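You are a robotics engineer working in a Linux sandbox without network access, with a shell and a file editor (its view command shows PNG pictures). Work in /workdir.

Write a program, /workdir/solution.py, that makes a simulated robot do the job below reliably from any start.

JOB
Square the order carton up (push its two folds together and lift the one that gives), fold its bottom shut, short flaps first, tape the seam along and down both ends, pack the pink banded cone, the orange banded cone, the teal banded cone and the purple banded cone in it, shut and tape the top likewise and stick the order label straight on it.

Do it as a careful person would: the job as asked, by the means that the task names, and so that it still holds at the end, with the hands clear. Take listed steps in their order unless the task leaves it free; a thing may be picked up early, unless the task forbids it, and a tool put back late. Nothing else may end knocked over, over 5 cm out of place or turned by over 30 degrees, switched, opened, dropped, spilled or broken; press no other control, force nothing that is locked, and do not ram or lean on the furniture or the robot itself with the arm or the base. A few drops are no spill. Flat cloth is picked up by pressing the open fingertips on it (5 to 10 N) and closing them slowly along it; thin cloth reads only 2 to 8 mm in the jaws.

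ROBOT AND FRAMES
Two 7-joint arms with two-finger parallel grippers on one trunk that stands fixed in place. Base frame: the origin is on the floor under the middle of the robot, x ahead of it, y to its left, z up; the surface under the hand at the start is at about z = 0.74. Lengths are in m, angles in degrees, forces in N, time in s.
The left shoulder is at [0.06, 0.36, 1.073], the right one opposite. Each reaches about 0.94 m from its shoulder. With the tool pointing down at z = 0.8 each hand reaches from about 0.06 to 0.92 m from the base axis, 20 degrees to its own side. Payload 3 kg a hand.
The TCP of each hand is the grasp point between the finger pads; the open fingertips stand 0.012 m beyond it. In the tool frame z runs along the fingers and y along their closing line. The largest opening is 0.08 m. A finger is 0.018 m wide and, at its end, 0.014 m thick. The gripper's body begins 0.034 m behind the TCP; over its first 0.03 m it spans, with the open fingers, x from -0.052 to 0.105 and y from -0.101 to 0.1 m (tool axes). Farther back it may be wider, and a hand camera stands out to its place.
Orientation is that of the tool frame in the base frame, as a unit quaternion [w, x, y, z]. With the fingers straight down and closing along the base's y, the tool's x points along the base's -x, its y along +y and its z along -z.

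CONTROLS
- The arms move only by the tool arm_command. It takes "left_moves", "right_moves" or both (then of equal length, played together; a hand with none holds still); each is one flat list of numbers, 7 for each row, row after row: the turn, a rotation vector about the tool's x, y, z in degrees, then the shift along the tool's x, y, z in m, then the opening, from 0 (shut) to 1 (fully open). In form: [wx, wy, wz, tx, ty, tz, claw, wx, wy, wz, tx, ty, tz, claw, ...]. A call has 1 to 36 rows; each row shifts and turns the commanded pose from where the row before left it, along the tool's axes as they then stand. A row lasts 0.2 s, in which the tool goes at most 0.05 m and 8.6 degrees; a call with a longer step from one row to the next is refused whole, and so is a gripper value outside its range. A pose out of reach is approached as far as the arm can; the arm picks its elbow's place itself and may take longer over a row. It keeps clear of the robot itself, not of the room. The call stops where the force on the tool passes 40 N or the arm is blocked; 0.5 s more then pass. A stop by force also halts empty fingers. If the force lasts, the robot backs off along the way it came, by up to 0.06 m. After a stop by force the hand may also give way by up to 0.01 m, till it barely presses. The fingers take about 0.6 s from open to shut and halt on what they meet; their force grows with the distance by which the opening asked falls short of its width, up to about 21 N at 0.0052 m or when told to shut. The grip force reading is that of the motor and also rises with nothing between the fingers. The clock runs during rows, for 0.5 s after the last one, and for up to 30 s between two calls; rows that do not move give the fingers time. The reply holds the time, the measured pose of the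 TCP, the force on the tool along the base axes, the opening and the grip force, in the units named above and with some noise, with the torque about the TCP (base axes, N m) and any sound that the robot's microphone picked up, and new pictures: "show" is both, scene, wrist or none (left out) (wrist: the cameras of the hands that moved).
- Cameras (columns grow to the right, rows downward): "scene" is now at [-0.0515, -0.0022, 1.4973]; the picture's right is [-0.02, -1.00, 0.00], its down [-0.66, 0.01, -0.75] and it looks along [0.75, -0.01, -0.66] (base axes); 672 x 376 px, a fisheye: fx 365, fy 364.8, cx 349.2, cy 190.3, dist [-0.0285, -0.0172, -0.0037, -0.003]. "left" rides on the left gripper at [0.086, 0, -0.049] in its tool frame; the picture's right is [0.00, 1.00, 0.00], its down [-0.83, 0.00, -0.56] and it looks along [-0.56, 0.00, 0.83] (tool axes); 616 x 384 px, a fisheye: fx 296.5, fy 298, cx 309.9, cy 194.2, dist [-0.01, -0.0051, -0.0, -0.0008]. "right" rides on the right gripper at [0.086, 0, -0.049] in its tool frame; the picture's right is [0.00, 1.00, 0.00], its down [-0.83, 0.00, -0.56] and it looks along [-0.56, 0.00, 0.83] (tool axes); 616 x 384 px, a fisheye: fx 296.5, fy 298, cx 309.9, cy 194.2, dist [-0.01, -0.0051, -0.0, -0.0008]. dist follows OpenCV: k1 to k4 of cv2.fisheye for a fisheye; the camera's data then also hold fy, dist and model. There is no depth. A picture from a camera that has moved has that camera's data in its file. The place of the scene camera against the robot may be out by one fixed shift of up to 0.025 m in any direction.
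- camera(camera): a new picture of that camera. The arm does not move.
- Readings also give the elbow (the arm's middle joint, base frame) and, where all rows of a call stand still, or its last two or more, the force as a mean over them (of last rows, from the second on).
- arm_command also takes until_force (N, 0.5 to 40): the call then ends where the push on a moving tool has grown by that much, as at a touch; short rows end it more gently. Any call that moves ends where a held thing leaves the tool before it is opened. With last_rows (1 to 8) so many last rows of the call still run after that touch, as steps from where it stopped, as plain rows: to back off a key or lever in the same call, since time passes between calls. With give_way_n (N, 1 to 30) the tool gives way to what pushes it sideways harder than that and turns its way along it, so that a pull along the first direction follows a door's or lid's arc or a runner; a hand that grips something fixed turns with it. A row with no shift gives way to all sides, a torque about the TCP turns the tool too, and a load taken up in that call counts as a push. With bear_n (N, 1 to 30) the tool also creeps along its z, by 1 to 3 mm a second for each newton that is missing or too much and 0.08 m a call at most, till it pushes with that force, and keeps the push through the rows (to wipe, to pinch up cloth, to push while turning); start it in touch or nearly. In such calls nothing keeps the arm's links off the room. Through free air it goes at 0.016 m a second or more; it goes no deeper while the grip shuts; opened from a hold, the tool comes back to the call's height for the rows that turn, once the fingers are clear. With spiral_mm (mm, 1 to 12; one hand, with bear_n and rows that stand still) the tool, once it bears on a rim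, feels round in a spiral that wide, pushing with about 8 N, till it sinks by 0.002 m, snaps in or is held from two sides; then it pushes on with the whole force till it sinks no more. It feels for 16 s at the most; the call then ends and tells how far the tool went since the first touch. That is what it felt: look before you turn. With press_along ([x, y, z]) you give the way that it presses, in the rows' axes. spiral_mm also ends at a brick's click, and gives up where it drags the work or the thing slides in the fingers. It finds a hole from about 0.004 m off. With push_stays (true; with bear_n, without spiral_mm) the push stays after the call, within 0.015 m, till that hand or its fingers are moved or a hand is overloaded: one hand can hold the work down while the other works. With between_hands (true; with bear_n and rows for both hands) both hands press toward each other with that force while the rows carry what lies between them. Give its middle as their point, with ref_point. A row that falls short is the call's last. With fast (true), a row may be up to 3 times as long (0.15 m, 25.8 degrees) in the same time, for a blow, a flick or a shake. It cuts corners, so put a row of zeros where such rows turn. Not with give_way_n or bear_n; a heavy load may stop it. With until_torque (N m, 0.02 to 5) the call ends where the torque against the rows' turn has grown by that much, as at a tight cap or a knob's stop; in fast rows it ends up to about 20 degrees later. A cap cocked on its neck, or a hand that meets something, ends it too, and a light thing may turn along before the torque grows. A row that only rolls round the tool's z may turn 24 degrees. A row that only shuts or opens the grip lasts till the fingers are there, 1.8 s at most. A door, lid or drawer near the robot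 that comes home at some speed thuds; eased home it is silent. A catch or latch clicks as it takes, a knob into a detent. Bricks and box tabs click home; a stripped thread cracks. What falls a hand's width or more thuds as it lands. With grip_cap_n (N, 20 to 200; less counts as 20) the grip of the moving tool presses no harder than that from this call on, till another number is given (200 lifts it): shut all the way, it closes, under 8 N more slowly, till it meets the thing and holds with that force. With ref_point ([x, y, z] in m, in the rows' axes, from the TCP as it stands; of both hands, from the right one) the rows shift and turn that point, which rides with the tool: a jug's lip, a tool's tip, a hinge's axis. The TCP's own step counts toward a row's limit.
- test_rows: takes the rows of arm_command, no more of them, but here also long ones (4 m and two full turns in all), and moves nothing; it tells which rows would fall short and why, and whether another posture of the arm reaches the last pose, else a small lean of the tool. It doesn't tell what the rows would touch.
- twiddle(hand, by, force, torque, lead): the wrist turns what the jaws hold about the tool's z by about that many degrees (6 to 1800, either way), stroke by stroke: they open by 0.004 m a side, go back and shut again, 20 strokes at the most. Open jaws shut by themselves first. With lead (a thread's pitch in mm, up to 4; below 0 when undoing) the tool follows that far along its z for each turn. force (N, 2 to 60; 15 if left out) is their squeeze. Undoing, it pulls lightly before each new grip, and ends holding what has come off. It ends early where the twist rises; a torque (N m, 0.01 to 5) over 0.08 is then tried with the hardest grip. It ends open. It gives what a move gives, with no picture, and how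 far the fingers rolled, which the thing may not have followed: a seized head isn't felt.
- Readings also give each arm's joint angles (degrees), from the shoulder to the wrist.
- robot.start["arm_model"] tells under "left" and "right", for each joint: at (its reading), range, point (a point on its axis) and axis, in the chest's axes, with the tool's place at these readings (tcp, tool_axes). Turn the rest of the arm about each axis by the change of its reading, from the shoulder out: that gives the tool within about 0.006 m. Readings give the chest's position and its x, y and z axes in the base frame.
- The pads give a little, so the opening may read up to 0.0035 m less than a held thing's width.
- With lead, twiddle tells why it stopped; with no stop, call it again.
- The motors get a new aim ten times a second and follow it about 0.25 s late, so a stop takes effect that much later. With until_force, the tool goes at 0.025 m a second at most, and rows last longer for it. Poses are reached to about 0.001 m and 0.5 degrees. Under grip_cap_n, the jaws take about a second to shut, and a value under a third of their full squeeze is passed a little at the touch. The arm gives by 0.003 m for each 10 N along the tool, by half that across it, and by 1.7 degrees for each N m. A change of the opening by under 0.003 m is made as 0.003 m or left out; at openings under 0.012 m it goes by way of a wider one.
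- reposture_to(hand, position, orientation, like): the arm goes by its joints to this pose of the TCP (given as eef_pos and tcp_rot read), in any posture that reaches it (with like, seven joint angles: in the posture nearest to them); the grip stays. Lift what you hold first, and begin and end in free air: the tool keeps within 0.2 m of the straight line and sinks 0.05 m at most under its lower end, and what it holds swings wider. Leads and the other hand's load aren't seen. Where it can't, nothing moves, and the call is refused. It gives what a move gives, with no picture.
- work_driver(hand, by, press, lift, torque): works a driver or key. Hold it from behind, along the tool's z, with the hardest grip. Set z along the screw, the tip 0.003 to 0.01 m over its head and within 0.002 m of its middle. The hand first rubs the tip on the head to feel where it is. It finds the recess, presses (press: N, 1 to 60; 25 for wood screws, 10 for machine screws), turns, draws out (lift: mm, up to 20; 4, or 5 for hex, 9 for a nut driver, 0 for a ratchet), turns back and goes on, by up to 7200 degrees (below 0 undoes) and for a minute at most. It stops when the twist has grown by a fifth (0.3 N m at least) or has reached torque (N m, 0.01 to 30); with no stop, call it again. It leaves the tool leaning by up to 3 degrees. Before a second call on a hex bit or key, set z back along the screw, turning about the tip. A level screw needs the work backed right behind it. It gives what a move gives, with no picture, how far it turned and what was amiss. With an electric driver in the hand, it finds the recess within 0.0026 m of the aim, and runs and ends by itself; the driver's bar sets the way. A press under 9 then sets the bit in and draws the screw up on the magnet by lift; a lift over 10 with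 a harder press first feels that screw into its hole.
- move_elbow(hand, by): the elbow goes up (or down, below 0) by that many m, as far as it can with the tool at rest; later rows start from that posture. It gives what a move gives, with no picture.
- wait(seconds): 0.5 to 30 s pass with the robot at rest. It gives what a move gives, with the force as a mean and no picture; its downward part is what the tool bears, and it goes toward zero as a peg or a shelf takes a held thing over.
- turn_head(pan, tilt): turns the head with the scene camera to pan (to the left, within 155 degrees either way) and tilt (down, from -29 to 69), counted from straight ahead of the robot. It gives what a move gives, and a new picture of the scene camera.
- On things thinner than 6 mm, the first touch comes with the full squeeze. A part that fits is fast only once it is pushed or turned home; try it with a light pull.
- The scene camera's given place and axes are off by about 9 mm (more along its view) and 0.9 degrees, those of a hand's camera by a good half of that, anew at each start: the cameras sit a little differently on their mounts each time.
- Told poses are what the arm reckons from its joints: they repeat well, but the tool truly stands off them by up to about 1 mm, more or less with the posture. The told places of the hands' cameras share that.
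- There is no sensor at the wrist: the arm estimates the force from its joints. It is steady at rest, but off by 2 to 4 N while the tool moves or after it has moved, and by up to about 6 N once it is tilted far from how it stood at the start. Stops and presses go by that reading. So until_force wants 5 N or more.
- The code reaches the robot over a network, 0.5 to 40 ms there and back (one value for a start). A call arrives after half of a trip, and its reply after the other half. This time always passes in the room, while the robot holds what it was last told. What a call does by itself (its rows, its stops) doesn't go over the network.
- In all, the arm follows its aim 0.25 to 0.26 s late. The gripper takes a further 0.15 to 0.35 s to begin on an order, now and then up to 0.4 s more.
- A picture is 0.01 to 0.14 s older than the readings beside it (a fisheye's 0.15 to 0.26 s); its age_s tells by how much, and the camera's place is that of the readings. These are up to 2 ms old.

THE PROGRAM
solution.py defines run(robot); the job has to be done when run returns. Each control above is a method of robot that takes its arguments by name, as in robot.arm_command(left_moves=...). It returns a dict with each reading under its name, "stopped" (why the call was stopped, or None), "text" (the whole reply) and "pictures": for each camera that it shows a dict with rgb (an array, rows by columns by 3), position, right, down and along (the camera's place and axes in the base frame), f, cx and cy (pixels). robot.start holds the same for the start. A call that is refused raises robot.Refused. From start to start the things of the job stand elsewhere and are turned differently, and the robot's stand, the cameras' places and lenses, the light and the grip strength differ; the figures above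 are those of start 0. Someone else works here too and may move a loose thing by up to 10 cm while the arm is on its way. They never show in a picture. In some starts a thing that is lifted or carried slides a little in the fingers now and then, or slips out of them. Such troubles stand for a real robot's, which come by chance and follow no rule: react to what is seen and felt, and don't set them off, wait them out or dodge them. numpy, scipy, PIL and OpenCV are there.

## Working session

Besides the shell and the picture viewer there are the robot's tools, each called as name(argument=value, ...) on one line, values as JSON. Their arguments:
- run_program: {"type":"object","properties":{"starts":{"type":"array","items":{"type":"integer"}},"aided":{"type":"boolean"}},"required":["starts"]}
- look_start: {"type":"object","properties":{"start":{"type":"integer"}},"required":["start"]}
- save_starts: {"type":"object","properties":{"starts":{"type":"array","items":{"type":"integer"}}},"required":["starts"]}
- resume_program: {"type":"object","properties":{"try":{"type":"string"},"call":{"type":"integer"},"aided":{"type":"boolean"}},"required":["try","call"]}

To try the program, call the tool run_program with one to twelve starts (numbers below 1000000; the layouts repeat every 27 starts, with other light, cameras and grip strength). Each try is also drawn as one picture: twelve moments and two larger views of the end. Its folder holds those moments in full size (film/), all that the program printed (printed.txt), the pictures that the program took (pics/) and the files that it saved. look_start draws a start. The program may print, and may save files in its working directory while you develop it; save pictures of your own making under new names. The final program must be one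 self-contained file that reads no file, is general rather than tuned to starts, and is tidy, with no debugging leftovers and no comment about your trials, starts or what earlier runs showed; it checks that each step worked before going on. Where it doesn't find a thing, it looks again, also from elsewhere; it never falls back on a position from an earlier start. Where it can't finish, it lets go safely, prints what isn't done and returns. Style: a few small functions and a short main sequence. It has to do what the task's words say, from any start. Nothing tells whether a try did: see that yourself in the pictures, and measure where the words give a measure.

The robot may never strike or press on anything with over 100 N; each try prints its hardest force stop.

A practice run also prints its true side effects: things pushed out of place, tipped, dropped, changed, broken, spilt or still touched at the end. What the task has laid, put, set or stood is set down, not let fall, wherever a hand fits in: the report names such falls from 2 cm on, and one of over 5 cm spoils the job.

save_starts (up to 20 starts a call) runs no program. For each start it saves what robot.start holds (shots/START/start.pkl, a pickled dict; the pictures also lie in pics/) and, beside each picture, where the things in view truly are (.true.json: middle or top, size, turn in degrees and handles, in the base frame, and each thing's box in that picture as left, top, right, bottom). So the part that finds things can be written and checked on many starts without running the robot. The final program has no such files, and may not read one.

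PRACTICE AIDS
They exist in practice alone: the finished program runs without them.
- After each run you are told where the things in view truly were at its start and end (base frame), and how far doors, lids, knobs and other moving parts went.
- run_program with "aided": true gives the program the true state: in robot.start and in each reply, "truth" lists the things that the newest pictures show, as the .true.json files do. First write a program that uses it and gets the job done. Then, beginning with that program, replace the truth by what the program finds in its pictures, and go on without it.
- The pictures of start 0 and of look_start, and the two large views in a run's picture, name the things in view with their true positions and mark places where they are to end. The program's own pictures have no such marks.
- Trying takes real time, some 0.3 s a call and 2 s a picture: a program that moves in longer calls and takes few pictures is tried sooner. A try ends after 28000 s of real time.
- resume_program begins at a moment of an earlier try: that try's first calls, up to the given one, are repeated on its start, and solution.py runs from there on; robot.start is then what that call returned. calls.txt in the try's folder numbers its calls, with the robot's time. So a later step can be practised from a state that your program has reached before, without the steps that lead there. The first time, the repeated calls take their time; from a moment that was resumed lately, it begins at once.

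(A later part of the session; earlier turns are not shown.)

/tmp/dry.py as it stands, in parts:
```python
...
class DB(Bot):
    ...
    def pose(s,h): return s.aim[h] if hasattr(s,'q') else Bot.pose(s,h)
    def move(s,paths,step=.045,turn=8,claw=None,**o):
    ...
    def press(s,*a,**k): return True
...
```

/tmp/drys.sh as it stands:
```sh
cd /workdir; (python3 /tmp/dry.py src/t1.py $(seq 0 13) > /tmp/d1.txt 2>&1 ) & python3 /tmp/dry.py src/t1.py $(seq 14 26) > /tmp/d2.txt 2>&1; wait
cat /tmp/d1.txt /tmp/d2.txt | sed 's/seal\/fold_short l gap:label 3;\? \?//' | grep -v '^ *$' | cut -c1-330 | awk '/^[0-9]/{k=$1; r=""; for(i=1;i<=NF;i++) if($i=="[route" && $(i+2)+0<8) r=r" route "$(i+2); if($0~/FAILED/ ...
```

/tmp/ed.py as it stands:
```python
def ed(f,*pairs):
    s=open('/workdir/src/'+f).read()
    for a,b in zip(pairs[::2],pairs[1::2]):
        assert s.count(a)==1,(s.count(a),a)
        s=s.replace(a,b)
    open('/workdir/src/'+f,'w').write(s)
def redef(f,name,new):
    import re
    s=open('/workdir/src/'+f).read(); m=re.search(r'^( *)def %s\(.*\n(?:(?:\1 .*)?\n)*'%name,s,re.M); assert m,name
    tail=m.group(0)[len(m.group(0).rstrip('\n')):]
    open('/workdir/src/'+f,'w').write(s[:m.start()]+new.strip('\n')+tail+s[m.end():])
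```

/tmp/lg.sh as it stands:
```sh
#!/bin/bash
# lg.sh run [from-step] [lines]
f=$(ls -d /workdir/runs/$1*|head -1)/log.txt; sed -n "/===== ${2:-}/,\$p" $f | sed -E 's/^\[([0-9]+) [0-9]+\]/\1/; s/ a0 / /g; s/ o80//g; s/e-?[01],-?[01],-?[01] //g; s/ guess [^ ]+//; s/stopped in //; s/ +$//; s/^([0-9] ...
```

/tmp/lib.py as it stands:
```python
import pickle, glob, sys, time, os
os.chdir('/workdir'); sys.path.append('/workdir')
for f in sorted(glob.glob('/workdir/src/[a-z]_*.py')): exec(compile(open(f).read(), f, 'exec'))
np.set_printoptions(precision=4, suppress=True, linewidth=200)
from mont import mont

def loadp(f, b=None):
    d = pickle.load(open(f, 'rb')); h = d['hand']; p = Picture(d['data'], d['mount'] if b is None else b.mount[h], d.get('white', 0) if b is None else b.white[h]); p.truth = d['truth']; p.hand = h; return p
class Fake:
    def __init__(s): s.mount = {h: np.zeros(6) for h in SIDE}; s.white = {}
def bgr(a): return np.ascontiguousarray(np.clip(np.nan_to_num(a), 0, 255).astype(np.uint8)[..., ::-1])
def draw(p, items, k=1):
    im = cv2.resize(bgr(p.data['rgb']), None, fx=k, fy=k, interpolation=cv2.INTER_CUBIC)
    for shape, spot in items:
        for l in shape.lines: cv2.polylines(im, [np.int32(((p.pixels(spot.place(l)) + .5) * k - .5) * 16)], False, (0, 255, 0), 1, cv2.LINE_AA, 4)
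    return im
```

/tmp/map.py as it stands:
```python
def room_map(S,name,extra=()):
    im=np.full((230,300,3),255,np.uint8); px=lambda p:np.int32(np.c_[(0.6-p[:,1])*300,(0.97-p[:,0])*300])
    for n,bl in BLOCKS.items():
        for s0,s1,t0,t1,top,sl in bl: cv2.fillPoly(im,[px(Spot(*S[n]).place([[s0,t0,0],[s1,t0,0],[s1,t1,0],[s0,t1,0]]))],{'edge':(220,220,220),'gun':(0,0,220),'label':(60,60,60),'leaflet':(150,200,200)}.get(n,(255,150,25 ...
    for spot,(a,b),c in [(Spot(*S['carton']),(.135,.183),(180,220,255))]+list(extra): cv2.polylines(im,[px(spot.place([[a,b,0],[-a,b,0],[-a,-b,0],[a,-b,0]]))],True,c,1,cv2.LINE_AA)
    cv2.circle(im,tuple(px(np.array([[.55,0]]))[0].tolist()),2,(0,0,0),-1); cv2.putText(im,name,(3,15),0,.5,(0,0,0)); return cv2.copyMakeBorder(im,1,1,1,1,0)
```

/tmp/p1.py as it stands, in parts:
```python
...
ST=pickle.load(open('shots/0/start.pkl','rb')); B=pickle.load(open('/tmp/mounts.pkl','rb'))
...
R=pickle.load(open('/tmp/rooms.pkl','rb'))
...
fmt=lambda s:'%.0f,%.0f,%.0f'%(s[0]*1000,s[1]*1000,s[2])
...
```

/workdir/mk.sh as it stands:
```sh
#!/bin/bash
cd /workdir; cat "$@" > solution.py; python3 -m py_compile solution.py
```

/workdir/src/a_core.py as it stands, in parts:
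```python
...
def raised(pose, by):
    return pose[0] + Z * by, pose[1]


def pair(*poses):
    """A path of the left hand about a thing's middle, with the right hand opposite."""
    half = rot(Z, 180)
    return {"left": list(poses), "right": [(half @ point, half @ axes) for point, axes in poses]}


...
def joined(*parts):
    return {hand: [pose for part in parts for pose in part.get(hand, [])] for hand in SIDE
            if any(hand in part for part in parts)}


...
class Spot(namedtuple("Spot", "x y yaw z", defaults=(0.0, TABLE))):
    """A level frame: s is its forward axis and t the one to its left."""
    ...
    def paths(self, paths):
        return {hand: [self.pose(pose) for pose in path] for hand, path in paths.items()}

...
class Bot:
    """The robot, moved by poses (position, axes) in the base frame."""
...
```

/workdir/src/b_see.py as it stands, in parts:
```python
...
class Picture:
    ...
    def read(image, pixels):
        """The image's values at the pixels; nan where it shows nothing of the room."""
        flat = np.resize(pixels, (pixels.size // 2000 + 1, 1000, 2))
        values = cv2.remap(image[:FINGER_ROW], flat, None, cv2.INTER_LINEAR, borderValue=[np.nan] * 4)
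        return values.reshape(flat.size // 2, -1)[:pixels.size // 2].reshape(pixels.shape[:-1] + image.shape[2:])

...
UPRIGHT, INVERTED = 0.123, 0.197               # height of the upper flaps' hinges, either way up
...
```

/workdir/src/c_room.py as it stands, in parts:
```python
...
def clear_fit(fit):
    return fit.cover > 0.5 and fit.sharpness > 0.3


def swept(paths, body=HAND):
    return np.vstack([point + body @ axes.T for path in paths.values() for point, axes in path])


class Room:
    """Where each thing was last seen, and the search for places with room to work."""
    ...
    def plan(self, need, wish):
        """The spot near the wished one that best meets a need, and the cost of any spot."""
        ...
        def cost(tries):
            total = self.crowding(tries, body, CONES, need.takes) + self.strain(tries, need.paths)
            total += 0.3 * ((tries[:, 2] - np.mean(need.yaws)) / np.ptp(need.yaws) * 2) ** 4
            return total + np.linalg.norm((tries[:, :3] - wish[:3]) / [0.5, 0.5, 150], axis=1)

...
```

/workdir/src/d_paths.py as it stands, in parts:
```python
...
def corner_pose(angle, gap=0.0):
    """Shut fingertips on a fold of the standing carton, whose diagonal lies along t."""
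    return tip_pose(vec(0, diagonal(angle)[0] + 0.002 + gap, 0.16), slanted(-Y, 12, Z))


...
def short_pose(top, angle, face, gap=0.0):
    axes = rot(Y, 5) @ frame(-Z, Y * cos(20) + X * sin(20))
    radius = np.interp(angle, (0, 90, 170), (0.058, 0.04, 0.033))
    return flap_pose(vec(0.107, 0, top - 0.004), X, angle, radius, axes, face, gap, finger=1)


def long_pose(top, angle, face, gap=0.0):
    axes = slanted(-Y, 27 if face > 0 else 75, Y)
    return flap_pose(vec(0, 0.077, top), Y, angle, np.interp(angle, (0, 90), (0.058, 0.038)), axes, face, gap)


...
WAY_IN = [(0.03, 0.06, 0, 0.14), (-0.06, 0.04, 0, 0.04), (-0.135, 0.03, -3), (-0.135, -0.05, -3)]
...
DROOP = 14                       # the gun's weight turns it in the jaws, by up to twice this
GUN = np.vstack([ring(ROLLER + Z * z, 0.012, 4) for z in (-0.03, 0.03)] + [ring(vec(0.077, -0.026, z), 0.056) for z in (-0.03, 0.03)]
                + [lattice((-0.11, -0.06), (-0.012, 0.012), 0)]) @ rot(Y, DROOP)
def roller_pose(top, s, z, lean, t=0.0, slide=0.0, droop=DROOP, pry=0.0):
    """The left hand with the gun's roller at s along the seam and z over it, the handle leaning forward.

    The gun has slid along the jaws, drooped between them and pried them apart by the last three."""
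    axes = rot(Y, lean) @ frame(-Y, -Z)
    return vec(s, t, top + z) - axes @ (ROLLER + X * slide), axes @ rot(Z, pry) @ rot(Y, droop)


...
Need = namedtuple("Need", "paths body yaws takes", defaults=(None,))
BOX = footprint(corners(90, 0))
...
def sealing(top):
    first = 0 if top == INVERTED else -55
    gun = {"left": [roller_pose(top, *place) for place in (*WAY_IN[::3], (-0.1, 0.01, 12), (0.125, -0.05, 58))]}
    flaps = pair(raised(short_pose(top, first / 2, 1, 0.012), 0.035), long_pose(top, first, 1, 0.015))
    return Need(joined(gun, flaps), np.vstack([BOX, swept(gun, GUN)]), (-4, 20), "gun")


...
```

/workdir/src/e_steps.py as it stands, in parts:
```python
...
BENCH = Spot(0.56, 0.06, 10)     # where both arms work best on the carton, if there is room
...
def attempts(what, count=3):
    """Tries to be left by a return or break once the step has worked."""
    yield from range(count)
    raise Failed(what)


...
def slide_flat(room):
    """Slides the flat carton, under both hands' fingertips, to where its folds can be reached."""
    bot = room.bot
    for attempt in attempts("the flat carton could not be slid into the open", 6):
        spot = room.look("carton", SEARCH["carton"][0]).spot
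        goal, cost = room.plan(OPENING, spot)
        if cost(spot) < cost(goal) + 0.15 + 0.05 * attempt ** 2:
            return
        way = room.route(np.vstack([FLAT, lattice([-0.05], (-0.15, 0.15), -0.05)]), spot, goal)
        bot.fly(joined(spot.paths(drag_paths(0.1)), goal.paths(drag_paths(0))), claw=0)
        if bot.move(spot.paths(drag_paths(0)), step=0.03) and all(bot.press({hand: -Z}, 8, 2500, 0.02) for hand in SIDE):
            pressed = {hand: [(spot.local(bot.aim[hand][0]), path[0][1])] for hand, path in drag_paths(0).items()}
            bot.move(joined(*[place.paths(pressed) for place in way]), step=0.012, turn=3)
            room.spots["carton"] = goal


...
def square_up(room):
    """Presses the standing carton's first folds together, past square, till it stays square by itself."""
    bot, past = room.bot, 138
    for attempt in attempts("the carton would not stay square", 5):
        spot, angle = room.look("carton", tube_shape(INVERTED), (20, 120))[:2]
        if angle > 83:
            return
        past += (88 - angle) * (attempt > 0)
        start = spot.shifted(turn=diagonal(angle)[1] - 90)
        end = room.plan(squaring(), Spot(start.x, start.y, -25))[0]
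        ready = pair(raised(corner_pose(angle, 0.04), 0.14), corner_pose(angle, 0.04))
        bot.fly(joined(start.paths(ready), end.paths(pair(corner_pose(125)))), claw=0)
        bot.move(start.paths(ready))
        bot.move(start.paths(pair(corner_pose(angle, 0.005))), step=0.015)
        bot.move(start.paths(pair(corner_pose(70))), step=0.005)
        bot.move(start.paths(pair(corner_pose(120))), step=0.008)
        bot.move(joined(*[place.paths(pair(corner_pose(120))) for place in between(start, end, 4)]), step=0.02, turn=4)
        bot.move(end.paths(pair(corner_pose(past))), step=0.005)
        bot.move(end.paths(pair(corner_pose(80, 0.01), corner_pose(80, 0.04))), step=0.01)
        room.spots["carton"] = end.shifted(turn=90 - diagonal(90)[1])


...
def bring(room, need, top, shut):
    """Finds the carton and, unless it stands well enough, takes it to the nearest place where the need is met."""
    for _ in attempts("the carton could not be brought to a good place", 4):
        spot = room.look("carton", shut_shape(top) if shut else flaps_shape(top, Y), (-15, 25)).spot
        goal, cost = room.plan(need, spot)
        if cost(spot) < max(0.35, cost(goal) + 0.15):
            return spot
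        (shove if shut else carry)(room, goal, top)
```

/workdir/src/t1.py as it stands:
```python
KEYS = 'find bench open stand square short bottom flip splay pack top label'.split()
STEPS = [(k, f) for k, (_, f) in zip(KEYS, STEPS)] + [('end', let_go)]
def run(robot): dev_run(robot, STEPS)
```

View /workdir/runs/089_start208/film.png

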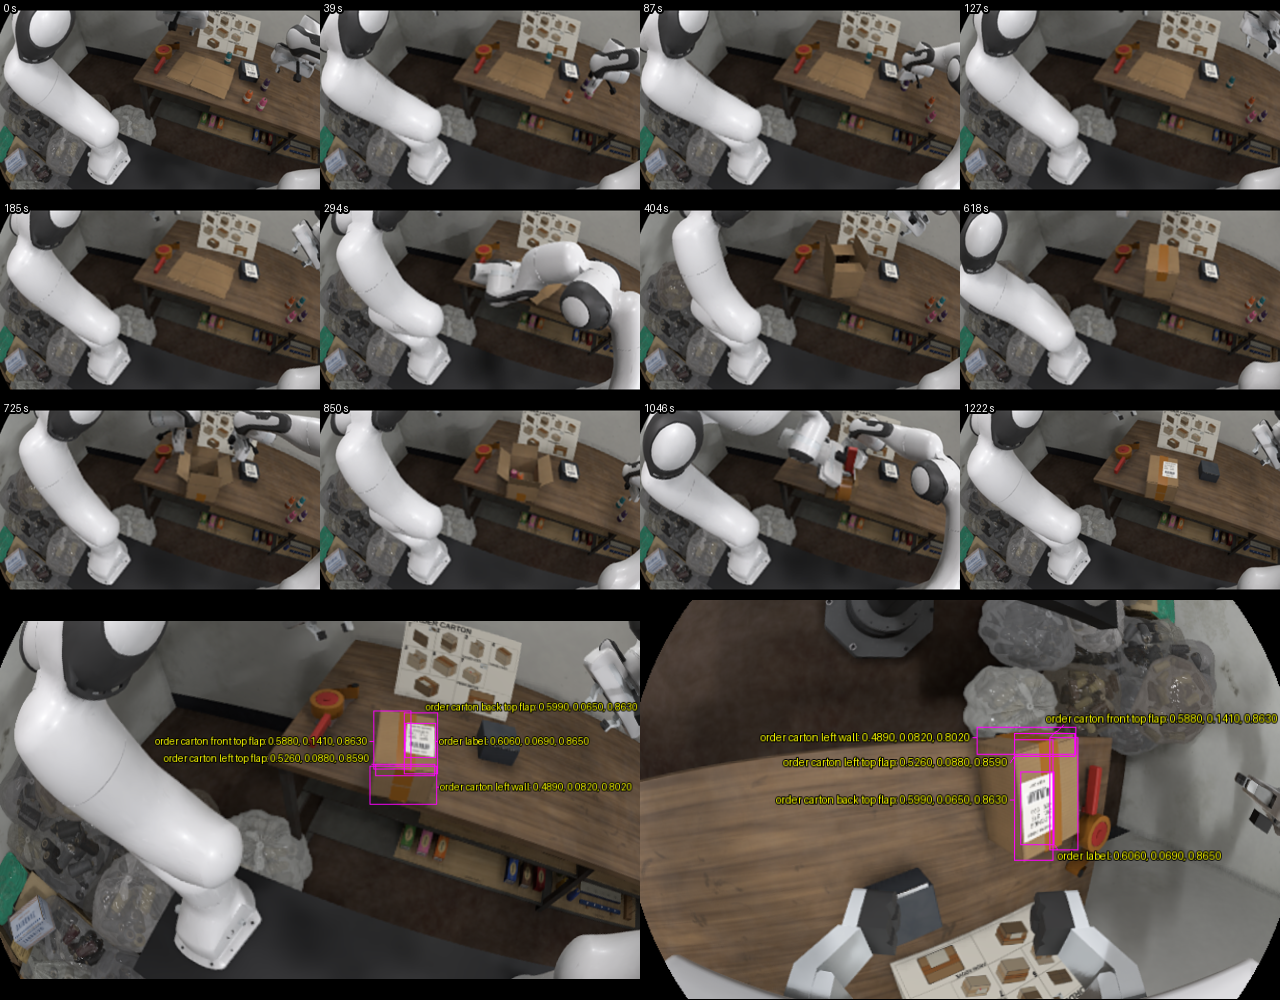

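```bash
cd /workdir; /tmp/lg.sh 089_start208 "" 3000 | grep -E "run_tape|along_wall|onto_top|put_gun|gun" | grep -v SHORT | sed -n '25,42p' | cut -c1-150; cat /tmp/dry.py | head -80
```

```text
322 along_wall/roll | l 828,163,1092 e-22,-2,40 a15 F0,1,-5 o22 T0.32 O22.0 !q-5,70,19,25,53,95,-45
322 along_wall/roll | l 828,163,1092 e-22,-2,40 a15 F0,1,-5 o22 T0.32 O22.0 !q-5,70,19,25,53,95,-45
324 along_wall/roll | l 828,164,1090 e-21,-1,38 a15 F0,1,-6 o22 T0.08 O22.0 !q-6,70,23,25,50,95,-44
324 along_wall/roll | l 828,164,1090 e-21,-1,38 a15 F0,1,-6 o22 T0.08 O22.0 !q-6,70,23,25,50,95,-44
326 along_wall/roll | l 828,164,1086 e-22,-1,35 a16 F0,0,-5 o22 T0.37 O22.0 !q-7,71,26,25,47,94,-43
326 along_wall/roll | l 828,164,1086 e-22,-1,35 a16 F0,0,-5 o22 T0.37 O22.0 !q-7,71,26,25,47,94,-43
328 along_wall/roll | l 828,165,1086 e-22,1,53 a17 F6,1,-1 o22 T0.33 O22.0 !q-10,72,38,26,36,93,-42
328 along_wall/roll | l 828,165,1086 e-22,1,53 a17 F6,1,-1 o22 T0.33 O22.0 !q-10,72,38,26,36,93,-42
330 along_wall/roll | l 826,165,1066 e-24,0,33 a14 F4,0,-4 o24 T0.70 O24.1 !q-10,76,42,23,32,94,-38  heard: rip
330 along_wall/roll | l 826,165,1066 e-24,0,33 a14 F4,0,-4 o24 T0.70 O24.1 !q-10,76,42,23,32,94,-38  heard: rip
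332 along_wall/roll | l 824,165,1054 e-25,0,41 a12 F4,2,-5 o26 T0.82 O25.5 !q-15,78,60,29,17,90,-35
332 along_wall/roll | l 824,165,1054 e-25,0,41 a12 F4,2,-5 o26 T0.82 O25.5 !q-15,78,60,29,17,90,-35
334 along_wall/roll | l 825,165,1052 e-24,0,38 a12 F4,0,-5 o26 T0.94 O25.9 !q-13,80,61,25,15,92,-33
334 along_wall/roll | l 825,165,1052 e-24,0,38 a12 F4,0,-5 o26 T0.94 O25.9 !q-13,80,61,25,15,92,-33
336 along_wall/roll | l 824,165,1049 e-25,0,35 a13 F6,-1,-4 o26 T0.95 O26.1 !q-14,80,61,26,15,92,-33  heard: rip
336 along_wall/roll | l 824,165,1049 e-25,0,35 a13 F6,-1,-4 o26 T0.95 O26.1 !q-14,80,61,26,15,92,-33  heard: rip
337 run_tape/roll | l 806,158,1052 e0,1,2 F9,2,-3 o28 T1.00 O27.9  heard: snap
339 run_tape/roll | l 823,161,1049 e-6,0,-1 a1 F0,-1,-6 o27 T0.15 O26.8
# dry run: kinematics and clearances only
__name__='x'; exec(open('/tmp/p1.py').read()); exec(open('/tmp/map.py').read())
def where():
    f=sys._getframe(2); n=[]
    while f and f.f_code.co_name!='<module>': n.append(f.f_code.co_name); f=f.f_back
    return '/'.join([x for x in n[::-1] if x not in('<lambda>','shift','grip','s_open')][-2:])
class Rob:
    Refused=KeyError
    start=ST
class DB(Bot):
    def __init__(s):
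        Bot.__init__(s,Rob); s.q={h:vec(*ST[h+'_joint angles']) for h in SIDE}; s.W={}
    def note(s,k,v):
        s.W[k]=max(s.W.get(k,-1e9),v)
    def call(s,c,**a):
        if c=='reposture_to': s.q[a['hand']]=vec(*a['like'])
        return True
    def pose(s,h): return s.aim[h] if hasattr(s,'q') else Bot.pose(s,h)
    def move(s,paths,step=.045,turn=8,claw=None,**o):
        paths={h:p if isinstance(p,list) else [p] for h,p in paths.items()}; w=where(); s.prev=getattr(s,'last',''); s.last=s.prev if 'clear' in w[-5:] else w; w+='<'+s.prev if 'clear' in w[-5:] else ''
        for h,rows in s.rows(paths,.04,12).items():
            for _,pose in rows:
                s.q[h],e=s.arms[h].inverse(pose,s.q[h])
                if e>.008 and os.environ.get('V'): print('   ',w,h,np.round(pose[0],3),np.round(pose[1][:,2],2),'e%.0f'%(e*1000),np.round(s.q[h]))
                if e>.008: s.note(w+' '+h[0]+' reach',e*1000)
                wo=['edge']+(list(CONES) if 'cone' in w else [])+(['gun'] if 'gun' in w else [])+(['label'] if 'take_label' in w else []); G=s.room.gaps(pose[0]+HAND@pose[1].T,wo); g=G.min(); nm=[n for n,bl in BLOCKS.items() if n in s.room.spots and n not in wo for _ in bl][G.argmin()]
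                if g<.006: s.note(w+' '+h[0]+' gap:'+nm,-g*1000)
            s.aim[h]=rows[-1][1]
        return True
    def press(s,*a,**k): return True
    heard=property(lambda s:'rip snap',lambda s,v:0)
    def opening(s,h): return {"lift_cone":.033,"swing_up":.003,"pick_cone":.033,'put_cone':.033,'stand_up':.003,'carry':.003,'let_go':0}.get(where().split('/')[-1],.022)
    def lag(s,h): return Y*SIDE[h]*.008
    def picture(s,h): return type("P",(),dict(sample=lambda *a:np.ones(9)))()
def dlook(s,name,shape,angles=(90,90),**k):
    s.n=getattr(s,'n',0)+(angles==(20,120)); s.pictures=[]; w=sys._getframe(2).f_code.co_name; w2=sys._getframe(1).f_code.co_name; s.k=getattr(s,'k',0)+(w=='fold_short'); top=sys._getframe(1).f_locals.get('top')
    if angles==(2,60): s.spots[name]=s.spots[name].shifted(0,.03)
    s.angle={(2,60):29,(20,120):21 if s.n==1 else 89}.get(angles,{'splay':-53,'fold_short':(0 if top==INVERTED else -25) if s.k in(1,4) else 90,'seal':0 if top==INVERTED else -53}.get(w,90)); return Fit(s.spots[name],90 if 'reach' in k else s.angle,1,1)
Room.overhead=lambda s,spot,h:[type("P",(),dict(sample=lambda *a:np.ones(99)))()]
def dappr(s,name,hand,hover,shape=None): s.bot.move({hand:hover(s.spots[name])}); return s.spots[name]
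Room.look,Room.approach=dlook,dappr
_plan=Room.plan
def dplan(s,*a):
    r=_plan(s,*a); s.out.append('%s(%.1f)'%(fmt(r[0]),r[1](r[0]))); return r
Room.plan=dplan
_route=Room.route
def droute(s,body,a,b):
    w=_route(s,body,a,b); G=s.gaps(spread_out(body,np.array(w))); s.out.append('[route %.0f %.0f]'%(G[0].min()*1000,G[1:].min()*1000)); return w
Room.route=droute
tape_on_top=lambda room,top:sys._getframe(1).f_code.co_name=='seal'
taped=lambda *a:True
gun_slip=lambda b:dict(slide=0,droop=14)
free_places=lambda room:[Spot(x,y) for y in (-.48,-.59) for x in (.58,.69)]
exec(open(sys.argv[1]).read())
for k in (sys.argv[2:] or range(27)):
    bot=DB(); room=Room(bot); bot.room=room; room.out=[]; room.first=None; room.spots={n:Spot(*v) for n,v in R[str(k)].items()}
    try:
        for n,fn in STEPS[1:]: fn(room)
    except Failed as e: room.out.append('FAILED %s'%e)
    print(k,*dict.fromkeys(room.out),'\n     ','; '.join('%s %.0f'%(k,v*(-1 if 'gap' in k else 1)) for k,v in bot.W.items()),flush=True)
```

```bash
cd /workdir; cat /tmp/p1.py | head -20; cat > /tmp/reach.py <<'E'
__name__='x'; exec(open('/tmp/p1.py').read()); exec(open('/tmp/map.py').read())
class Rob: start=ST
bot=Bot(Rob)
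def far(spot,top,droop):
    out=[]
    for pl in ((0.129,-0.012,58),(0.12,-0.05,58)):
        p,A=spot.pose(roller_pose(top,*pl,droop=droop,pry=-4)); w=p-0.207*A[:,2]; a=w-bot.arms['left'].points[1]; f=A[:,2]
        out.append(np.hypot(a@f,np.linalg.norm(np.cross(a,f))-0.088))
    return max(out)
def sealing2(top,yaws,droop):
    first = 0 if top == INVERTED else -55
    gun = {"left": [roller_pose(top, *place) for place in (*WAY_IN[::3], (-0.1, 0.01, 12))]+[roller_pose(top,0.125, -0.05, 58,droop=droop)]}
    flaps = pair(raised(short_pose(top, first / 2, 1, 0.012), 0.035), long_pose(top, first, 1, 0.015))
    return Need(joined(gun, flaps), np.vstack([BOX, swept(gun, GUN)]), yaws, "gun")
for k in range(27):
    room=Room(bot); room.spots={n:Spot(*v) for n,v in R[str(k)].items()}; s='%2d e%.0f'%(k,room.spots['edge'].x*1000)
    for top in (INVERTED,UPRIGHT):
        for yaws,d in (((-4,20),14),((-4,20),28),((-4,28),28)):
            sp,c=room.plan(sealing2(top,yaws,d),BENCH); s+=' | %s c%.1f r%.0f'%(fmt(sp),c(sp),far(sp,top,28)*1000)
    print(s,flush=True)
E
python3 /tmp/reach.py
```

```text
exec(open('/tmp/lib.py').read())
ST=pickle.load(open('shots/0/start.pkl','rb')); B=pickle.load(open('/tmp/mounts.pkl','rb'))
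if not os.path.exists('/tmp/rooms.pkl'):
    R={}
    for d in sorted(B):
        b=Fake(); b.__dict__=B[d]; P=[loadp(f,b) for f in sorted(glob.glob(d+'/p0*.pkl'))]
        R[d[14:]]={n:tuple(locate(P,*s).spot) for n,s in SEARCH.items()}
    pickle.dump(R,open('/tmp/rooms.pkl','wb'))
R=pickle.load(open('/tmp/rooms.pkl','rb'))
b=Fake(); b.arms={h:Arm(ST,h) for h in SIDE}
def ik(paths):
    o=''
    for h,path in paths.items():
        q=vec(*b.arms[h].posture(path)); E=0; m=99
        for p in path:
            q,e=b.arms[h].inverse(p,q); E=max(E,e); m=min(m,(q-b.arms[h].limits[:,0]).min(),(b.arms[h].limits[:,1]-q).min())
        o+=' %s e%.0f m%.0f'%(h[0],E*1000,m)
    return o
fmt=lambda s:'%.0f,%.0f,%.0f'%(s[0]*1000,s[1]*1000,s[2])
if __name__=='__main__':
 0 e395 | 565,52,12 c0.1 r728 | 544,35,15 c0.2 r695 | 554,43,18 c0.1 r684 | 533,13,9 c0.2 r713 | 518,3,12 c0.2 r685 | 518,2,13 c0.2 r682
 1 e395 | 569,59,13 c0.1 r727 | 551,50,15 c0.2 r699 | 559,52,19 c0.1 r687 | 537,36,14 c0.3 r693 | 536,35,14 c0.3 r692 | 523,27,17 c0.2 r661
 2 e346 | 566,55,12 c0.1 r728 | 542,32,14 c0.2 r695 | 558,50,19 c0.1 r686 | 518,12,14 c0.3 r676 | 517,12,14 c0.3 r676 | 514,7,17 c0.2 r658
 3 e441 | 568,57,12 c0.1 r729 | 552,50,15 c0.2 r698 | 561,55,19 c0.1 r687 | 561,56,12 c0.1 r724 | 549,55,15 c0.2 r696 | 555,56,19 c0.2 r684
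 4 e396 | 537,10,12 c0.2 r705 | 526,4,13 c0.2 r686 | 531,4,16 c0.2 r676 | 526,5,12 c0.2 r693 | 519,4,13 c0.3 r681 | 521,3,15 c0.2 r672
 5 e403 | 565,52,12 c0.1 r728 | 544,36,15 c0.2 r695 | 554,44,18 c0.1 r685 | 550,39,12 c0.2 r715 | 530,21,14 c0.2 r687 | 533,19,17 c0.2 r675
 6 e394 | 565,52,12 c0.1 r728 | 543,33,15 c0.2 r694 | 554,44,18 c0.1 r685 | 555,46,13 c0.1 r714 | 535,29,14 c0.2 r688 | 544,38,17 c0.1 r680
 7 e495 | 580,40,8 c0.8 r764 | 590,16,19 c1.0 r718 | 594,16,22 c0.8 r706 | 585,29,15 c1.1 r733 | 588,20,19 c1.2 r717 | 594,13,24 c0.9 r697
 8 e444 | 566,54,12 c0.1 r730 | 553,52,15 c0.2 r699 | 561,55,19 c0.1 r687 | 559,52,12 c0.1 r721 | 549,52,16 c0.3 r695 | 559,52,20 c0.2 r683
 9 e446 | 565,52,11 c0.1 r730 | 552,49,15 c0.2 r698 | 560,42,19 c0.2 r686 | 560,55,11 c0.2 r728 | 549,49,15 c0.3 r697 | 551,48,17 c0.3 r691
10 e345 | 535,56,17 c0.6 r672 | 521,42,17 c0.6 r661 | 535,62,23 c0.4 r642 | 485,31,17 c0.7 r623 | 486,31,17 c0.7 r623 | 486,30,18 c0.6 r623
11 e401 | 551,30,12 c0.1 r715 | 532,14,14 c0.2 r688 | 538,14,17 c0.2 r676 | 547,34,12 c0.2 r710 | 528,17,14 c0.2 r685 | 532,17,17 c0.2 r673
12 e293 | 410,-97,3 c0.6 r652 | 409,-85,4 c0.6 r639 | 409,-85,4 c0.6 r638 | 415,-63,5 c1.0 r635 | 411,-60,7 c1.2 r621 | 411,-59,7 c1.2 r622
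13 e295 | 420,-96,4 c0.5 r655 | 419,-96,4 c0.5 r655 | 419,-74,7 c0.5 r631 | 412,-80,1 c1.0 r657 | 418,-51,6 c0.9 r629 | 505,66,22 c0.8 r618
14 e495 | 595,104,14 c0.4 r747 | 592,64,20 c0.9 r715 | 601,66,24 c0.4 r701 | 592,105,14 c0.5 r746 | 590,64,20 c1.0 r714 | 594,68,22 c0.6 r704
15 e396 | 565,52,12 c0.1 r728 | 543,33,14 c0.2 r694 | 554,43,18 c0.1 r684 | 497,-31,4 c0.4 r710 | 500,-44,10 c0.4 r687 | 500,-45,10 c0.4 r686
16 e445 | 566,54,12 c0.1 r730 | 554,53,15 c0.2 r699 | 561,56,19 c0.1 r687 | 560,54,12 c0.1 r722 | 550,54,16 c0.3 r696 | 557,53,19 c0.2 r685
17 e393 | 563,50,13 c0.1 r724 | 542,32,15 c0.2 r694 | 554,44,18 c0.1 r685 | 527,7,13 c0.2 r691 | 521,7,13 c0.2 r682 | 523,8,15 c0.2 r676
18 e295 | 412,-83,5 c0.6 r637 | 411,-82,5 c0.6 r637 | 411,-82,5 c0.6 r637 | 406,-75,4 c1.7 r638 | 413,-34,7 c1.4 r615 | 413,-34,7 c1.4 r615
19 e499 | 598,103,14 c0.4 r749 | 595,61,20 c1.0 r717 | 605,69,24 c0.5 r703 | 592,100,13 c0.6 r749 | 589,37,19 c1.3 r718 | 593,108,21 c1.0 r710
20 e395 | 566,54,12 c0.1 r728 | 548,42,15 c0.2 r697 | 557,48,18 c0.1 r686 | 540,24,13 c0.2 r702 | 532,23,14 c0.3 r686 | 531,19,15 c0.2 r681
21 e395 | 567,56,12 c0.1 r729 | 550,47,15 c0.2 r698 | 560,54,19 c0.1 r687 | 552,41,14 c0.2 r707 | 540,37,15 c0.2 r690 | 543,35,18 c0.2 r676
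22 e398 | 564,50,12 c0.1 r726 | 542,31,14 c0.2 r693 | 552,40,18 c0.1 r684 | 500,-28,5 c0.4 r710 | 496,-32,8 c0.4 r689 | 496,-32,8 c0.4 r689
23 e296 | 415,-97,3 c0.6 r654 | 415,-97,3 c0.6 r654 | 515,44,23 c0.4 r619 | 468,19,15 c0.8 r617 | 467,20,15 c0.8 r616 | 467,20,15 c0.8 r616
24 e395 | 565,51,12 c0.1 r727 | 542,32,14 c0.2 r694 | 554,44,18 c0.1 r685 | 546,32,13 c0.2 r705 | 534,27,14 c0.2 r688 | 538,28,17 c0.1 r677
25 e395 | 565,52,12 c0.1 r728 | 543,33,14 c0.2 r694 | 554,43,18 c0.1 r684 | 555,46,12 c0.1 r720 | 536,31,14 c0.2 r689 | 538,29,16 c0.1 r681
26 e294 | 436,-63,10 c0.4 r626 | 436,-63,10 c0.4 r626 | 436,-63,10 c0.4 r626 | 425,-49,7 c0.7 r631 | 433,-38,8 c0.6 r629 | 433,-38,8 c0.6 r629
```

```bash
cd /workdir; python3 - <<'E'
exec(open('/tmp/ed.py').read())
ed('d_paths.py','''    gun = {"left": [roller_pose(top, *place) for place in (*WAY_IN[::3], (-0.1, 0.01, 12), (0.125, -0.05, 58))]}
''','''    gun = {"left": [roller_pose(top, *place) for place in (*WAY_IN[::3], (-0.1, 0.01, 12))]
           + [roller_pose(top, 0.125, -0.05, 58, droop=droop) for droop in (DROOP, 2 * DROOP)]}
''','(-4, 20), "gun")','(-4, 24), "gun")')
ed('e_steps.py','''    for _ in attempts("the carton could not be brought to a good place", 4):''','''    for attempt in attempts("the carton could not be brought to a good place", 5):''','''max(0.35, cost(goal) + 0.15):''','''max(0.35, cost(goal) + 0.15 + 0.05 * attempt ** 2):''')
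ed('c_room.py','fit.sharpness > 0.3','fit.sharpness > 0.33')
E
sed -i 's/gun_slip=lambda b:dict(slide=0,droop=14)/gun_slip=lambda b:dict(slide=0,droop=28)/' /tmp/dry.py; bash /tmp/drys.sh
```

```text
3  route 5]
10       seal/fold_long r gap:label -5; shove/take_between r gap:label -4
11       take_label/fly r reach 105; take_label/dappr r reach 100; stick_label/take_label r reach 101; stick_label r reach 13
15       turn_over/flip l gap:gun -0; seal/fold_long r gap:label 5
18       splay r reach 30; fold_short/fly r reach 14; seal/fold_short r reach 32; 
19       fly/clear<splay l reach 568; fly/clear<pack/put_cone l reach 568
20       seal/fold_long r gap:label 6
```

```bash
cd /workdir; /tmp/lg.sh 089_start224 open 30 | cut -c1-190; echo; /tmp/lg.sh 089_start205 square 30 | cut -c1-190
```

```text
===== open after call 116
  MOVED slide_flat/look teal banded cone [ 671. -208.  787.    0.    0.] [ 664. -572.  787.    0.    0.]
  fit slide_flat/look [20, 21] card 711,91,-13.6 a90 c1.00 s0.62 true ? lw=2
  plan open_out/slide_flat 624,-11,-28.7 cost 0.35 here 5.31
129 open_out/slide_flat | l 746,235,766 F1,3,0 o0 | r 677,-54,766 F-1,-3,-2 o0
130 slide_flat/press | l 747,235,764 F1,1,1 o0
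131 slide_flat/press | l 747,235,763 e0,0,3 F-2,2,4 o0
132 slide_flat/press | l 747,235,762 e0,0,4 F-2,2,6 o0
133 slide_flat/press | l 747,235,762 e1,0,5 F-2,2,7 o0
134 slide_flat/press | r 677,-54,766 e0,-1,3 F-3,-5,4 o0
135 slide_flat/press | r 677,-54,766 e1,-1,4 F-4,-5,6 o0
136 open_out/slide_flat | l 698,121,762 e2,2,5 F2,6,6 o0 | r 555,-139,766 e2,2,4 F-1,0,8 o0
  fit slide_flat/look [22, 23] card 626,-8,-28.9 a90 c1.00 s0.63 true ?
  plan open_out/slide_flat 625,-10,-29.1 cost 0.07 here 0.08
149 open_out | l 726,170,761 F1,1,0 o79 | r 530,-184,768 F-1,-2,-1
150 open_out | l 726,170,754 F-1,-1,4 o79 | r 529,-184,760 F0,-3,0
151 open_out | l 721,161,754 F1,2,0 o79 | r 534,-175,760 F0,-1,1
152 open_out/press | l 718,158,754 e3,6,1 F7,11,2 o79 | r 536,-172,758 e-3,-5,-2 F-7,-11,1
153 open_out/press | l 718,159,754 e6,11,1 a1 F10,19,1 o79 | r 538,-171,758 e-4,-9,-2 a1 F-14,-23,4
154 open_out/press | l 718,159,754 e7,13,2 a1 F12,21,1 o79 | r 538,-171,758 e-5,-11,-3 a1 F-15,-26,5
155 open_out/press | l 718,159,755 e7,14,2 a1 F14,23,0 o79 !q14,51,2,90,5,40,-107 | r 538,-171,758 e-5,-11,-3 a1 F-15,-27,4
156 open_out | l 718,160,754 e4,9,1 a1 F8,18,3 o79 | r 538,-168,797 e-3,-7,-2 a1 F-11,-18,2
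157 open_out | l 720,161,754 e-11,-20,-14 a1 F2,3,0 o79 !q12,51,4,89,6,42,-108 | r 570,-113,881 e-30,-58,-14 F-2,-5,2 !q16,20,10,124,-6,38,-31 STOP row 29 (left hand): th
158 open_out | l 730,178,775 F2,2,2 o79 | r 561,-130,902 F-2,-3,-1
  fit open_out/look [24, 25] card 630,-5,-27.2 a18 c1.00 s0.64 true 631,-4,63.2 bw=163 lw=17 rw=17
AGAIN the carton would not open
171 open_out | l 722,176,762 F1,1,-1 o79 | r 541,-179,807 F1,-3,-1
172 open_out | l 723,175,754 F-1,0,2 o79 | r 541,-179,798 F0,-3,1
173 open_out | l 718,166,754 F1,1,-2 o79 | r 546,-170,798 F0,-2,2
174 open_out/press | l 717,163,754 F1,3,0 o79 | r 547,-167,799 F0,-2,1

===== square after call 139
  fit square_up/look [17, 18] card 588,47,70.2 a30 c0.91 s0.44 true 581,48,68.3 bbf=-7 bw=156 lw=24 rw=24
  plan square_up 584,49,-23.8 cost 0.05 here 1208.18
152 square_up | l 616,276,904 F-1,0,3 o0 | r 560,-183,902 F-1,-3,4 o0
153 square_up | l 613,242,903 F2,1,2 o0 | r 563,-148,903 F-1,-3,3 o0
154 square_up | l 609,213,903 F-1,1,2 o0 | r 568,-118,903 F-2,-6,4 o0
155 square_up | l 603,157,902 e1,2,0 F2,4,4 o0 | r 575,-62,902 F-2,-8,4 o0
156 square_up | l 628,150,902 F1,0,0 o0 | r 540,-52,902 F0,-7,2 o0
157 square_up | l 619,128,903 F0,0,-1 o0 | r 549,-30,903 F-1,-7,3 o0
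158 square_up | l 664,229,902 F0,-2,1 o0 | r 504,-131,903 F1,-3,4 o0
  fit square_up/look [19, 20] card 543,45,16.2 a78 c0.93 s0.48 true 542,44,16.8 bbf=-7 bw=102 lw=78 rw=78
  plan square_up 566,47,-23.0 cost 0.08 here 29.66
171 square_up | l 676,191,905 e-1,0,2 F1,-2,1 o0 | r 409,-102,903 F-1,-3,4 o0
172 square_up | l 653,165,904 F2,-1,1 o0 | r 433,-76,902 F-2,-6,4 o0
173 square_up | l 655,167,903 F2,-1,1 o0 | r 432,-78,902 F-1,-5,3 o0
174 square_up | l 616,126,904 F1,0,-1 o0 | r 470,-36,902 F-2,-6,3 o0
175 square_up | l 608,149,902 F2,2,0 o0 | r 524,-53,903 F-1,-5,4 o0
176 square_up | l 604,134,903 e10,21,1 a1 F2,2,1 o0 !q1,39,3,103,67,90,36 | r 535,-35,902 e-3,-16,-1 a1 F-1,-7,6 o0 !q-12,24,35,136,127,52,11 STOP row 8 (right hand): the
177 square_up | l 641,228,903 F0,0,2 o0 | r 489,-132,903 F0,-2,4 o0
AGAIN the carton would not stay square
  fit square_up/look [21, 22] card 569,46,31.9 a90 c0.89 s0.46 true 568,50,30.7 bbf=-7 bw=87 lw=93 rw=93
===== short after call 185
  fit flap_angle/look [23, 24] card 568,48,33.4 c0.97 s0.47 true 568,50,30.7 bbf=-7 bw=87 lw=93 rw=93
198 fold_short | l 723,131,999 F1,0,-1 | r 412,-36,999 F0,-1,2
199 fold_short | l 671,96,1044 F1,-1,-1 | r 465,-1,1043 F0,-2,-1
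  fit flap_angle/look [25, 26] card 567,52,27.1 a98 c0.96 s0.42 true 567,49,28.6 bbf=-7 bw=93 lbf=99 lw=87 rbf=100 rw=87
  fit bring/look [27, 28] card 570,45,28.5 a-3 c0.96 s0.38 true 567,49,28.6 bbf=-7 bw=93 lbf=99 lw=87 rbf=100 rw=87
  plan begin_bottom/bring 563,49,13.9 cost 0.19 here 2.60
219 bring/carry | r 606,-23,994 F-1,0,2 o56
220 bring/carry | r 607,-24,994 F0,-1,4 o3
```

```bash
cd /workdir; for r in runs/089_* runs/088_*; do r=${r#runs/}; echo "$r: $(/tmp/lg.sh $r square 12 | sed -n '9p' | cut -c14-120) $(/tmp/lg.sh $r square 12 | grep fit | sed -n 2p | grep -o 'a[0-9]* c.*' | sed 's/true [^ ]*//')"; done; grep -A3 -E "^ *157\b" runs/089_start224/calls.txt | cut -c1-300 | head
```

```text
089_start205:  | l 619,128,903 F0,0,-1 o0 | r 549,-30,903 F-1,-7,3 o0 a78 c0.93 s0.48  bbf=-7 bw=102 lw=78 rw=78
089_start206:  | l 603,132,903 e3,6,0 a1 F4,13,-2 o0 | r 526,-33,903 e-1,-4,0 F-4,-14,0 o0 a90 c0.90 s0.43  bbf=-4 bw=90 lw=90 rw=90
089_start208:  | l 623,274,903 F1,4,-2 o0 | r 579,-56,902 F-2,-3,0 o0 
089_start216:  | l 597,138,902 e3,5,0 F6,8,-3 o0 | r 520,-26,902 e-1,-4,0 F-6,-10,1 o0 a89 c0.89 s0.47  bw=90 lw=90 rw=90
089_start218:  | l 602,138,903 e3,6,1 a1 F3,18,-7 o0 | r 526,-28,902 e-1,-5,0 F-6,-20,6 o0 a89 c0.92 s0.46  bw=90 lw=90 rw=90
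089_start224:  | l 604,137,903 e3,5,0 F8,12,-2 o0 | r 529,-27,903 e-1,-3,0 F-5,-12,3 o0 a91 c0.93 s0.47  bbf=-4 bw=89 lw=91 rw=91
088_start189:  | l 615,131,903 e3,6,0 a1 F9,10,-2 o0 | r 538,-35,902 e-1,-5,-1 F-2,-13,1 o0 a89 c0.92 s0.40  bbf=-5 bw=89 lw=91 rw=91
088_start190:  | l 612,135,903 e3,5,1 a1 F5,13,-1 o0 | r 536,-30,902 e-2,-4,0 F-3,-14,0 o0 a89 c0.87 s0.41  bbf=-8 bw=90 lw=90 rw=90
088_start191:  | l 613,135,903 e3,6,1 a1 F8,10,-1 o0 | r 538,-31,902 e-2,-5,0 F-6,-15,2 o0 a88 c0.88 s0.42  bbf=-5 bw=90 lw=90 rw=90
088_start192:  | l 602,144,903 e3,5,1 F3,11,-3 o0 | r 527,-21,902 e-1,-3,0 F-5,-11,1 o0 a90 c0.91 s0.45  bw=90 lw=90 rw=90
088_start193:  | l 583,85,903 e3,5,0 F6,12,1 o0 | r 516,-82,903 e-2,-4,0 F-4,-12,2 o0 a89 c0.92 s0.42  bbf=-5 bw=90 lw=90 rw=90
088_start194:  | l 594,137,903 e3,5,0 F8,10,1 o0 | r 518,-27,902 e-1,-4,0 F-5,-9,1 o0 a91 c0.91 s0.44  bw=90 lw=90 rw=90
088_start195:  | l 618,131,903 e3,6,0 F6,10,-2 o0 | r 542,-34,902 e-1,-5,0 F-3,-12,4 o0 a89 c0.93 s0.41  bbf=-5 bw=90 lw=90 rw=90
088_start197:  | l 611,131,902 e2,5,0 F6,12,-1 o0 | r 535,-33,903 e-1,-4,0 F-7,-11,0 o0 a89 c0.85 s0.44  bbf=-4 bw=90 lw=90 rw=90
088_start198:  | l 602,139,902 e3,6,0 a1 F6,12,-1 o0 | r 528,-27,902 e-1,-5,0 F-5,-11,0 o0 a89 c0.90 s0.41  bw=90 lw=90 rw=90
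088_start203:  | l 617,128,903 F2,1,1 o0 | r 545,-28,902 F-1,-4,2 o0 a78 c0.92 s0.46  bbf=-6 bw=102 lw=78 rw=78
157 252.3 s arm_command
158 253.8 s arm_command
159 257.9 s arm_command
160 261.8 s reposture_to
```

```bash
cd /workdir; for r in runs/089_* runs/088_*; do r=${r#runs/}; echo "$r: $(/tmp/lg.sh $r open 200 | grep -B1000 -m1 'fit open_out/look' | grep -E '^[0-9]+ open_out \|' | tail -n +4 | head -3 | sed -E 's/open_out//; s/[0-9]+,-?[0-9]+,[0-9]{3} //g; s/o79//g; s/!q[-0-9,]*//g' | tr '\n' ' ' | cut -c1-190) $(/tmp/lg.sh $r open 200 | grep -m1 'fit open_out/look' | grep -o 'lw=[0-9]*')"; done
```

```text
089_start205: 117  | l e0,6,0 F-2,15,2 | r e1,-7,0 F0,-15,0 119  | l e0,6,-1 a1 F1,14,-2 | r e2,-4,9 F-4,-15,20 119  | l e0,6,-1 a1 F1,14,-2 | r e2,-4,9 F-4,-15,20  lw=28
089_start206: 119  | l e4,7,1 F8,15,-1 | r e-4,-6,-3 a1 F-9,-16,2 121  | l e2,7,0 a1 F8,12,-1 | r e0,-2,9 a1 F-10,-13,20 121  | l e2,7,0 a1 F8,12,-1 | r e0,-2,9 a1 F-10,-13,20  lw=28
089_start208: 155  | l e3,8,1 a1 F8,14,-3 | r e-3,-6,-2 a1 F-8,-14,2 157  | l e3,7,1 a1 F9,11,-5 | r e0,-2,8 F-8,-11,18 157  | l e3,7,1 a1 F9,11,-5 | r e0,-2,8 F-8,-11,18  lw=28
089_start216: 118  | l e4,6,1 a1 F9,11,-2 | r e-3,-5,-1 a1 F-10,-12,1 120  | l e3,7,0 a1 F11,13,-3 | r e-1,-1,8 F-9,-10,18 120  | l e3,7,0 a1 F11,13,-3 | r e-1,-1,8 F-9,-10,18  lw=28
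089_start218: 119  | l e4,7,2 a1 F10,13,-2 | r e-4,-5,-2 a1 F-11,-13,0 121  | l e4,6,2 a1 F10,13,-3 | r e-1,-2,8 F-10,-13,19 121  | l e4,6,2 a1 F10,13,-3 | r e-1,-2,8 F-10,-13,19  lw=28
089_start224: 156  | l e4,9,1 a1 F8,18,3  | r e-3,-7,-2 a1 F-11,-18,2 157  | l e-11,-20,-14 a1 F2,3,0   | r e-30,-58,-14 F-2,-5,2  STOP row 29 (left hand): th 158  | l F2,2,2  | r F-2,-3,-1  lw=17
088_start189: 117  | l e3,7,1 a1 F10,9,0 | r e-4,-5,-2 a1 F-8,-13,2  119  | l e3,6,1 a1 F12,11,1 | r e0,-2,9 F-6,-10,19  119  | l e3,6,1 a1 F12,11,1 | r e0,-2,9 F-6,-10,19   lw=28
088_start190: 118  | l e4,9,1 a1 F12,16,-2 | r e-5,-6,-3 a1 F-12,-16,1 120  | l e3,6,1 a1 F10,13,-1 | r e0,-2,8 F-7,-11,21 120  | l e3,6,1 a1 F10,13,-1 | r e0,-2,8 F-7,-11,21  lw=28
088_start191: 116  | l e5,8,0 a1 F12,15,-3 | r e-5,-6,-2 a1 F-12,-15,0 118  | l e4,7,0 a1 F12,12,-1 | r e-1,-1,9 F-10,-10,21 118  | l e4,7,0 a1 F12,12,-1 | r e-1,-1,9 F-10,-10,21  lw=29
088_start192: 119  | l e1,7,0 a1 F2,17,0 | r e0,-6,0 a1 F-3,-16,2 121  | l e0,6,-1 a1 F2,13,-1 | r e1,-2,9 F-6,-10,17 121  | l e0,6,-1 a1 F2,13,-1 | r e1,-2,9 F-6,-10,17  lw=29
088_start193: 211  | l e3,7,0 a1 F3,15,3 | r e-2,-5,-1 F-4,-15,2 213  | l e2,6,-1 a1 F4,13,-1 | r e0,-2,9 F-6,-12,22 213  | l e2,6,-1 a1 F4,13,-1 | r e0,-2,9 F-6,-12,22  lw=29
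088_start194: 137  | l e5,9,0 a1 F10,17,0 | r e-4,-7,-2 a1 F-8,-16,0 139  | l e3,7,0 a1 F10,11,1 | r e0,-2,9 F-10,-9,18 139  | l e3,7,0 a1 F10,11,1 | r e0,-2,9 F-10,-9,18  lw=28
088_start195: 117  | l e1,8,0 F4,16,4 | r e-1,-5,0 F-3,-15,2 119  | l e1,7,-1 a1 F3,13,-1 | r e1,-1,9 F-5,-11,20 119  | l e1,7,-1 a1 F3,13,-1 | r e1,-1,9 F-5,-11,20  lw=29
088_start197: 119  | l e4,10,1 a1 F12,16,-2 | r e-3,-7,-2 a1 F-9,-18,-2 121  | l e3,7,-1 a1 F9,9,-3 | r e1,-2,9 F-6,-11,16 121  | l e3,7,-1 a1 F9,9,-3 | r e1,-2,9 F-6,-11,16  lw=28
088_start198: 157  | l e3,7,0 a1 F8,13,-3 | r e-3,-6,0 a1 F-8,-12,0 159  | l e3,7,0 a1 F8,11,-4 | r e0,-2,8 F-6,-12,18 159  | l e3,7,0 a1 F8,11,-4 | r e0,-2,8 F-6,-12,18  lw=28
088_start203: 118  | l e0,7,0 a1 F1,16,-3 | r e1,-8,0 F1,-18,4 120  | l e-1,5,-1 a1 F0,14,-2 | r e2,-4,9 F-4,-14,19 120  | l e-1,5,-1 a1 F0,14,-2 | r e2,-4,9 F-4,-14,19  lw=29
```

```bash
cd /workdir; python3 - <<'E'
exec(open('/tmp/ed.py').read())
ed('e_steps.py','''    bot, past = room.bot, 138
    for attempt in attempts("the carton would not stay square", 5):''','''    bot = room.bot
    for _ in attempts("the carton would not stay square", 5):''','''        past += (88 - angle) * (attempt > 0)
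''','','''        bot.move(end.paths(pair(corner_pose(past))), step=0.005)
''','''        bot.move(end.paths(pair(corner_pose(130))), step=0.005)
        bot.press({"left": -end.t, "right": end.t}, 10, 2900, 0.025)
''')
E
./mk.sh src/[a-z]_*.py src/dbg.py src/t1.py; echo ok
```

```text
ok
```

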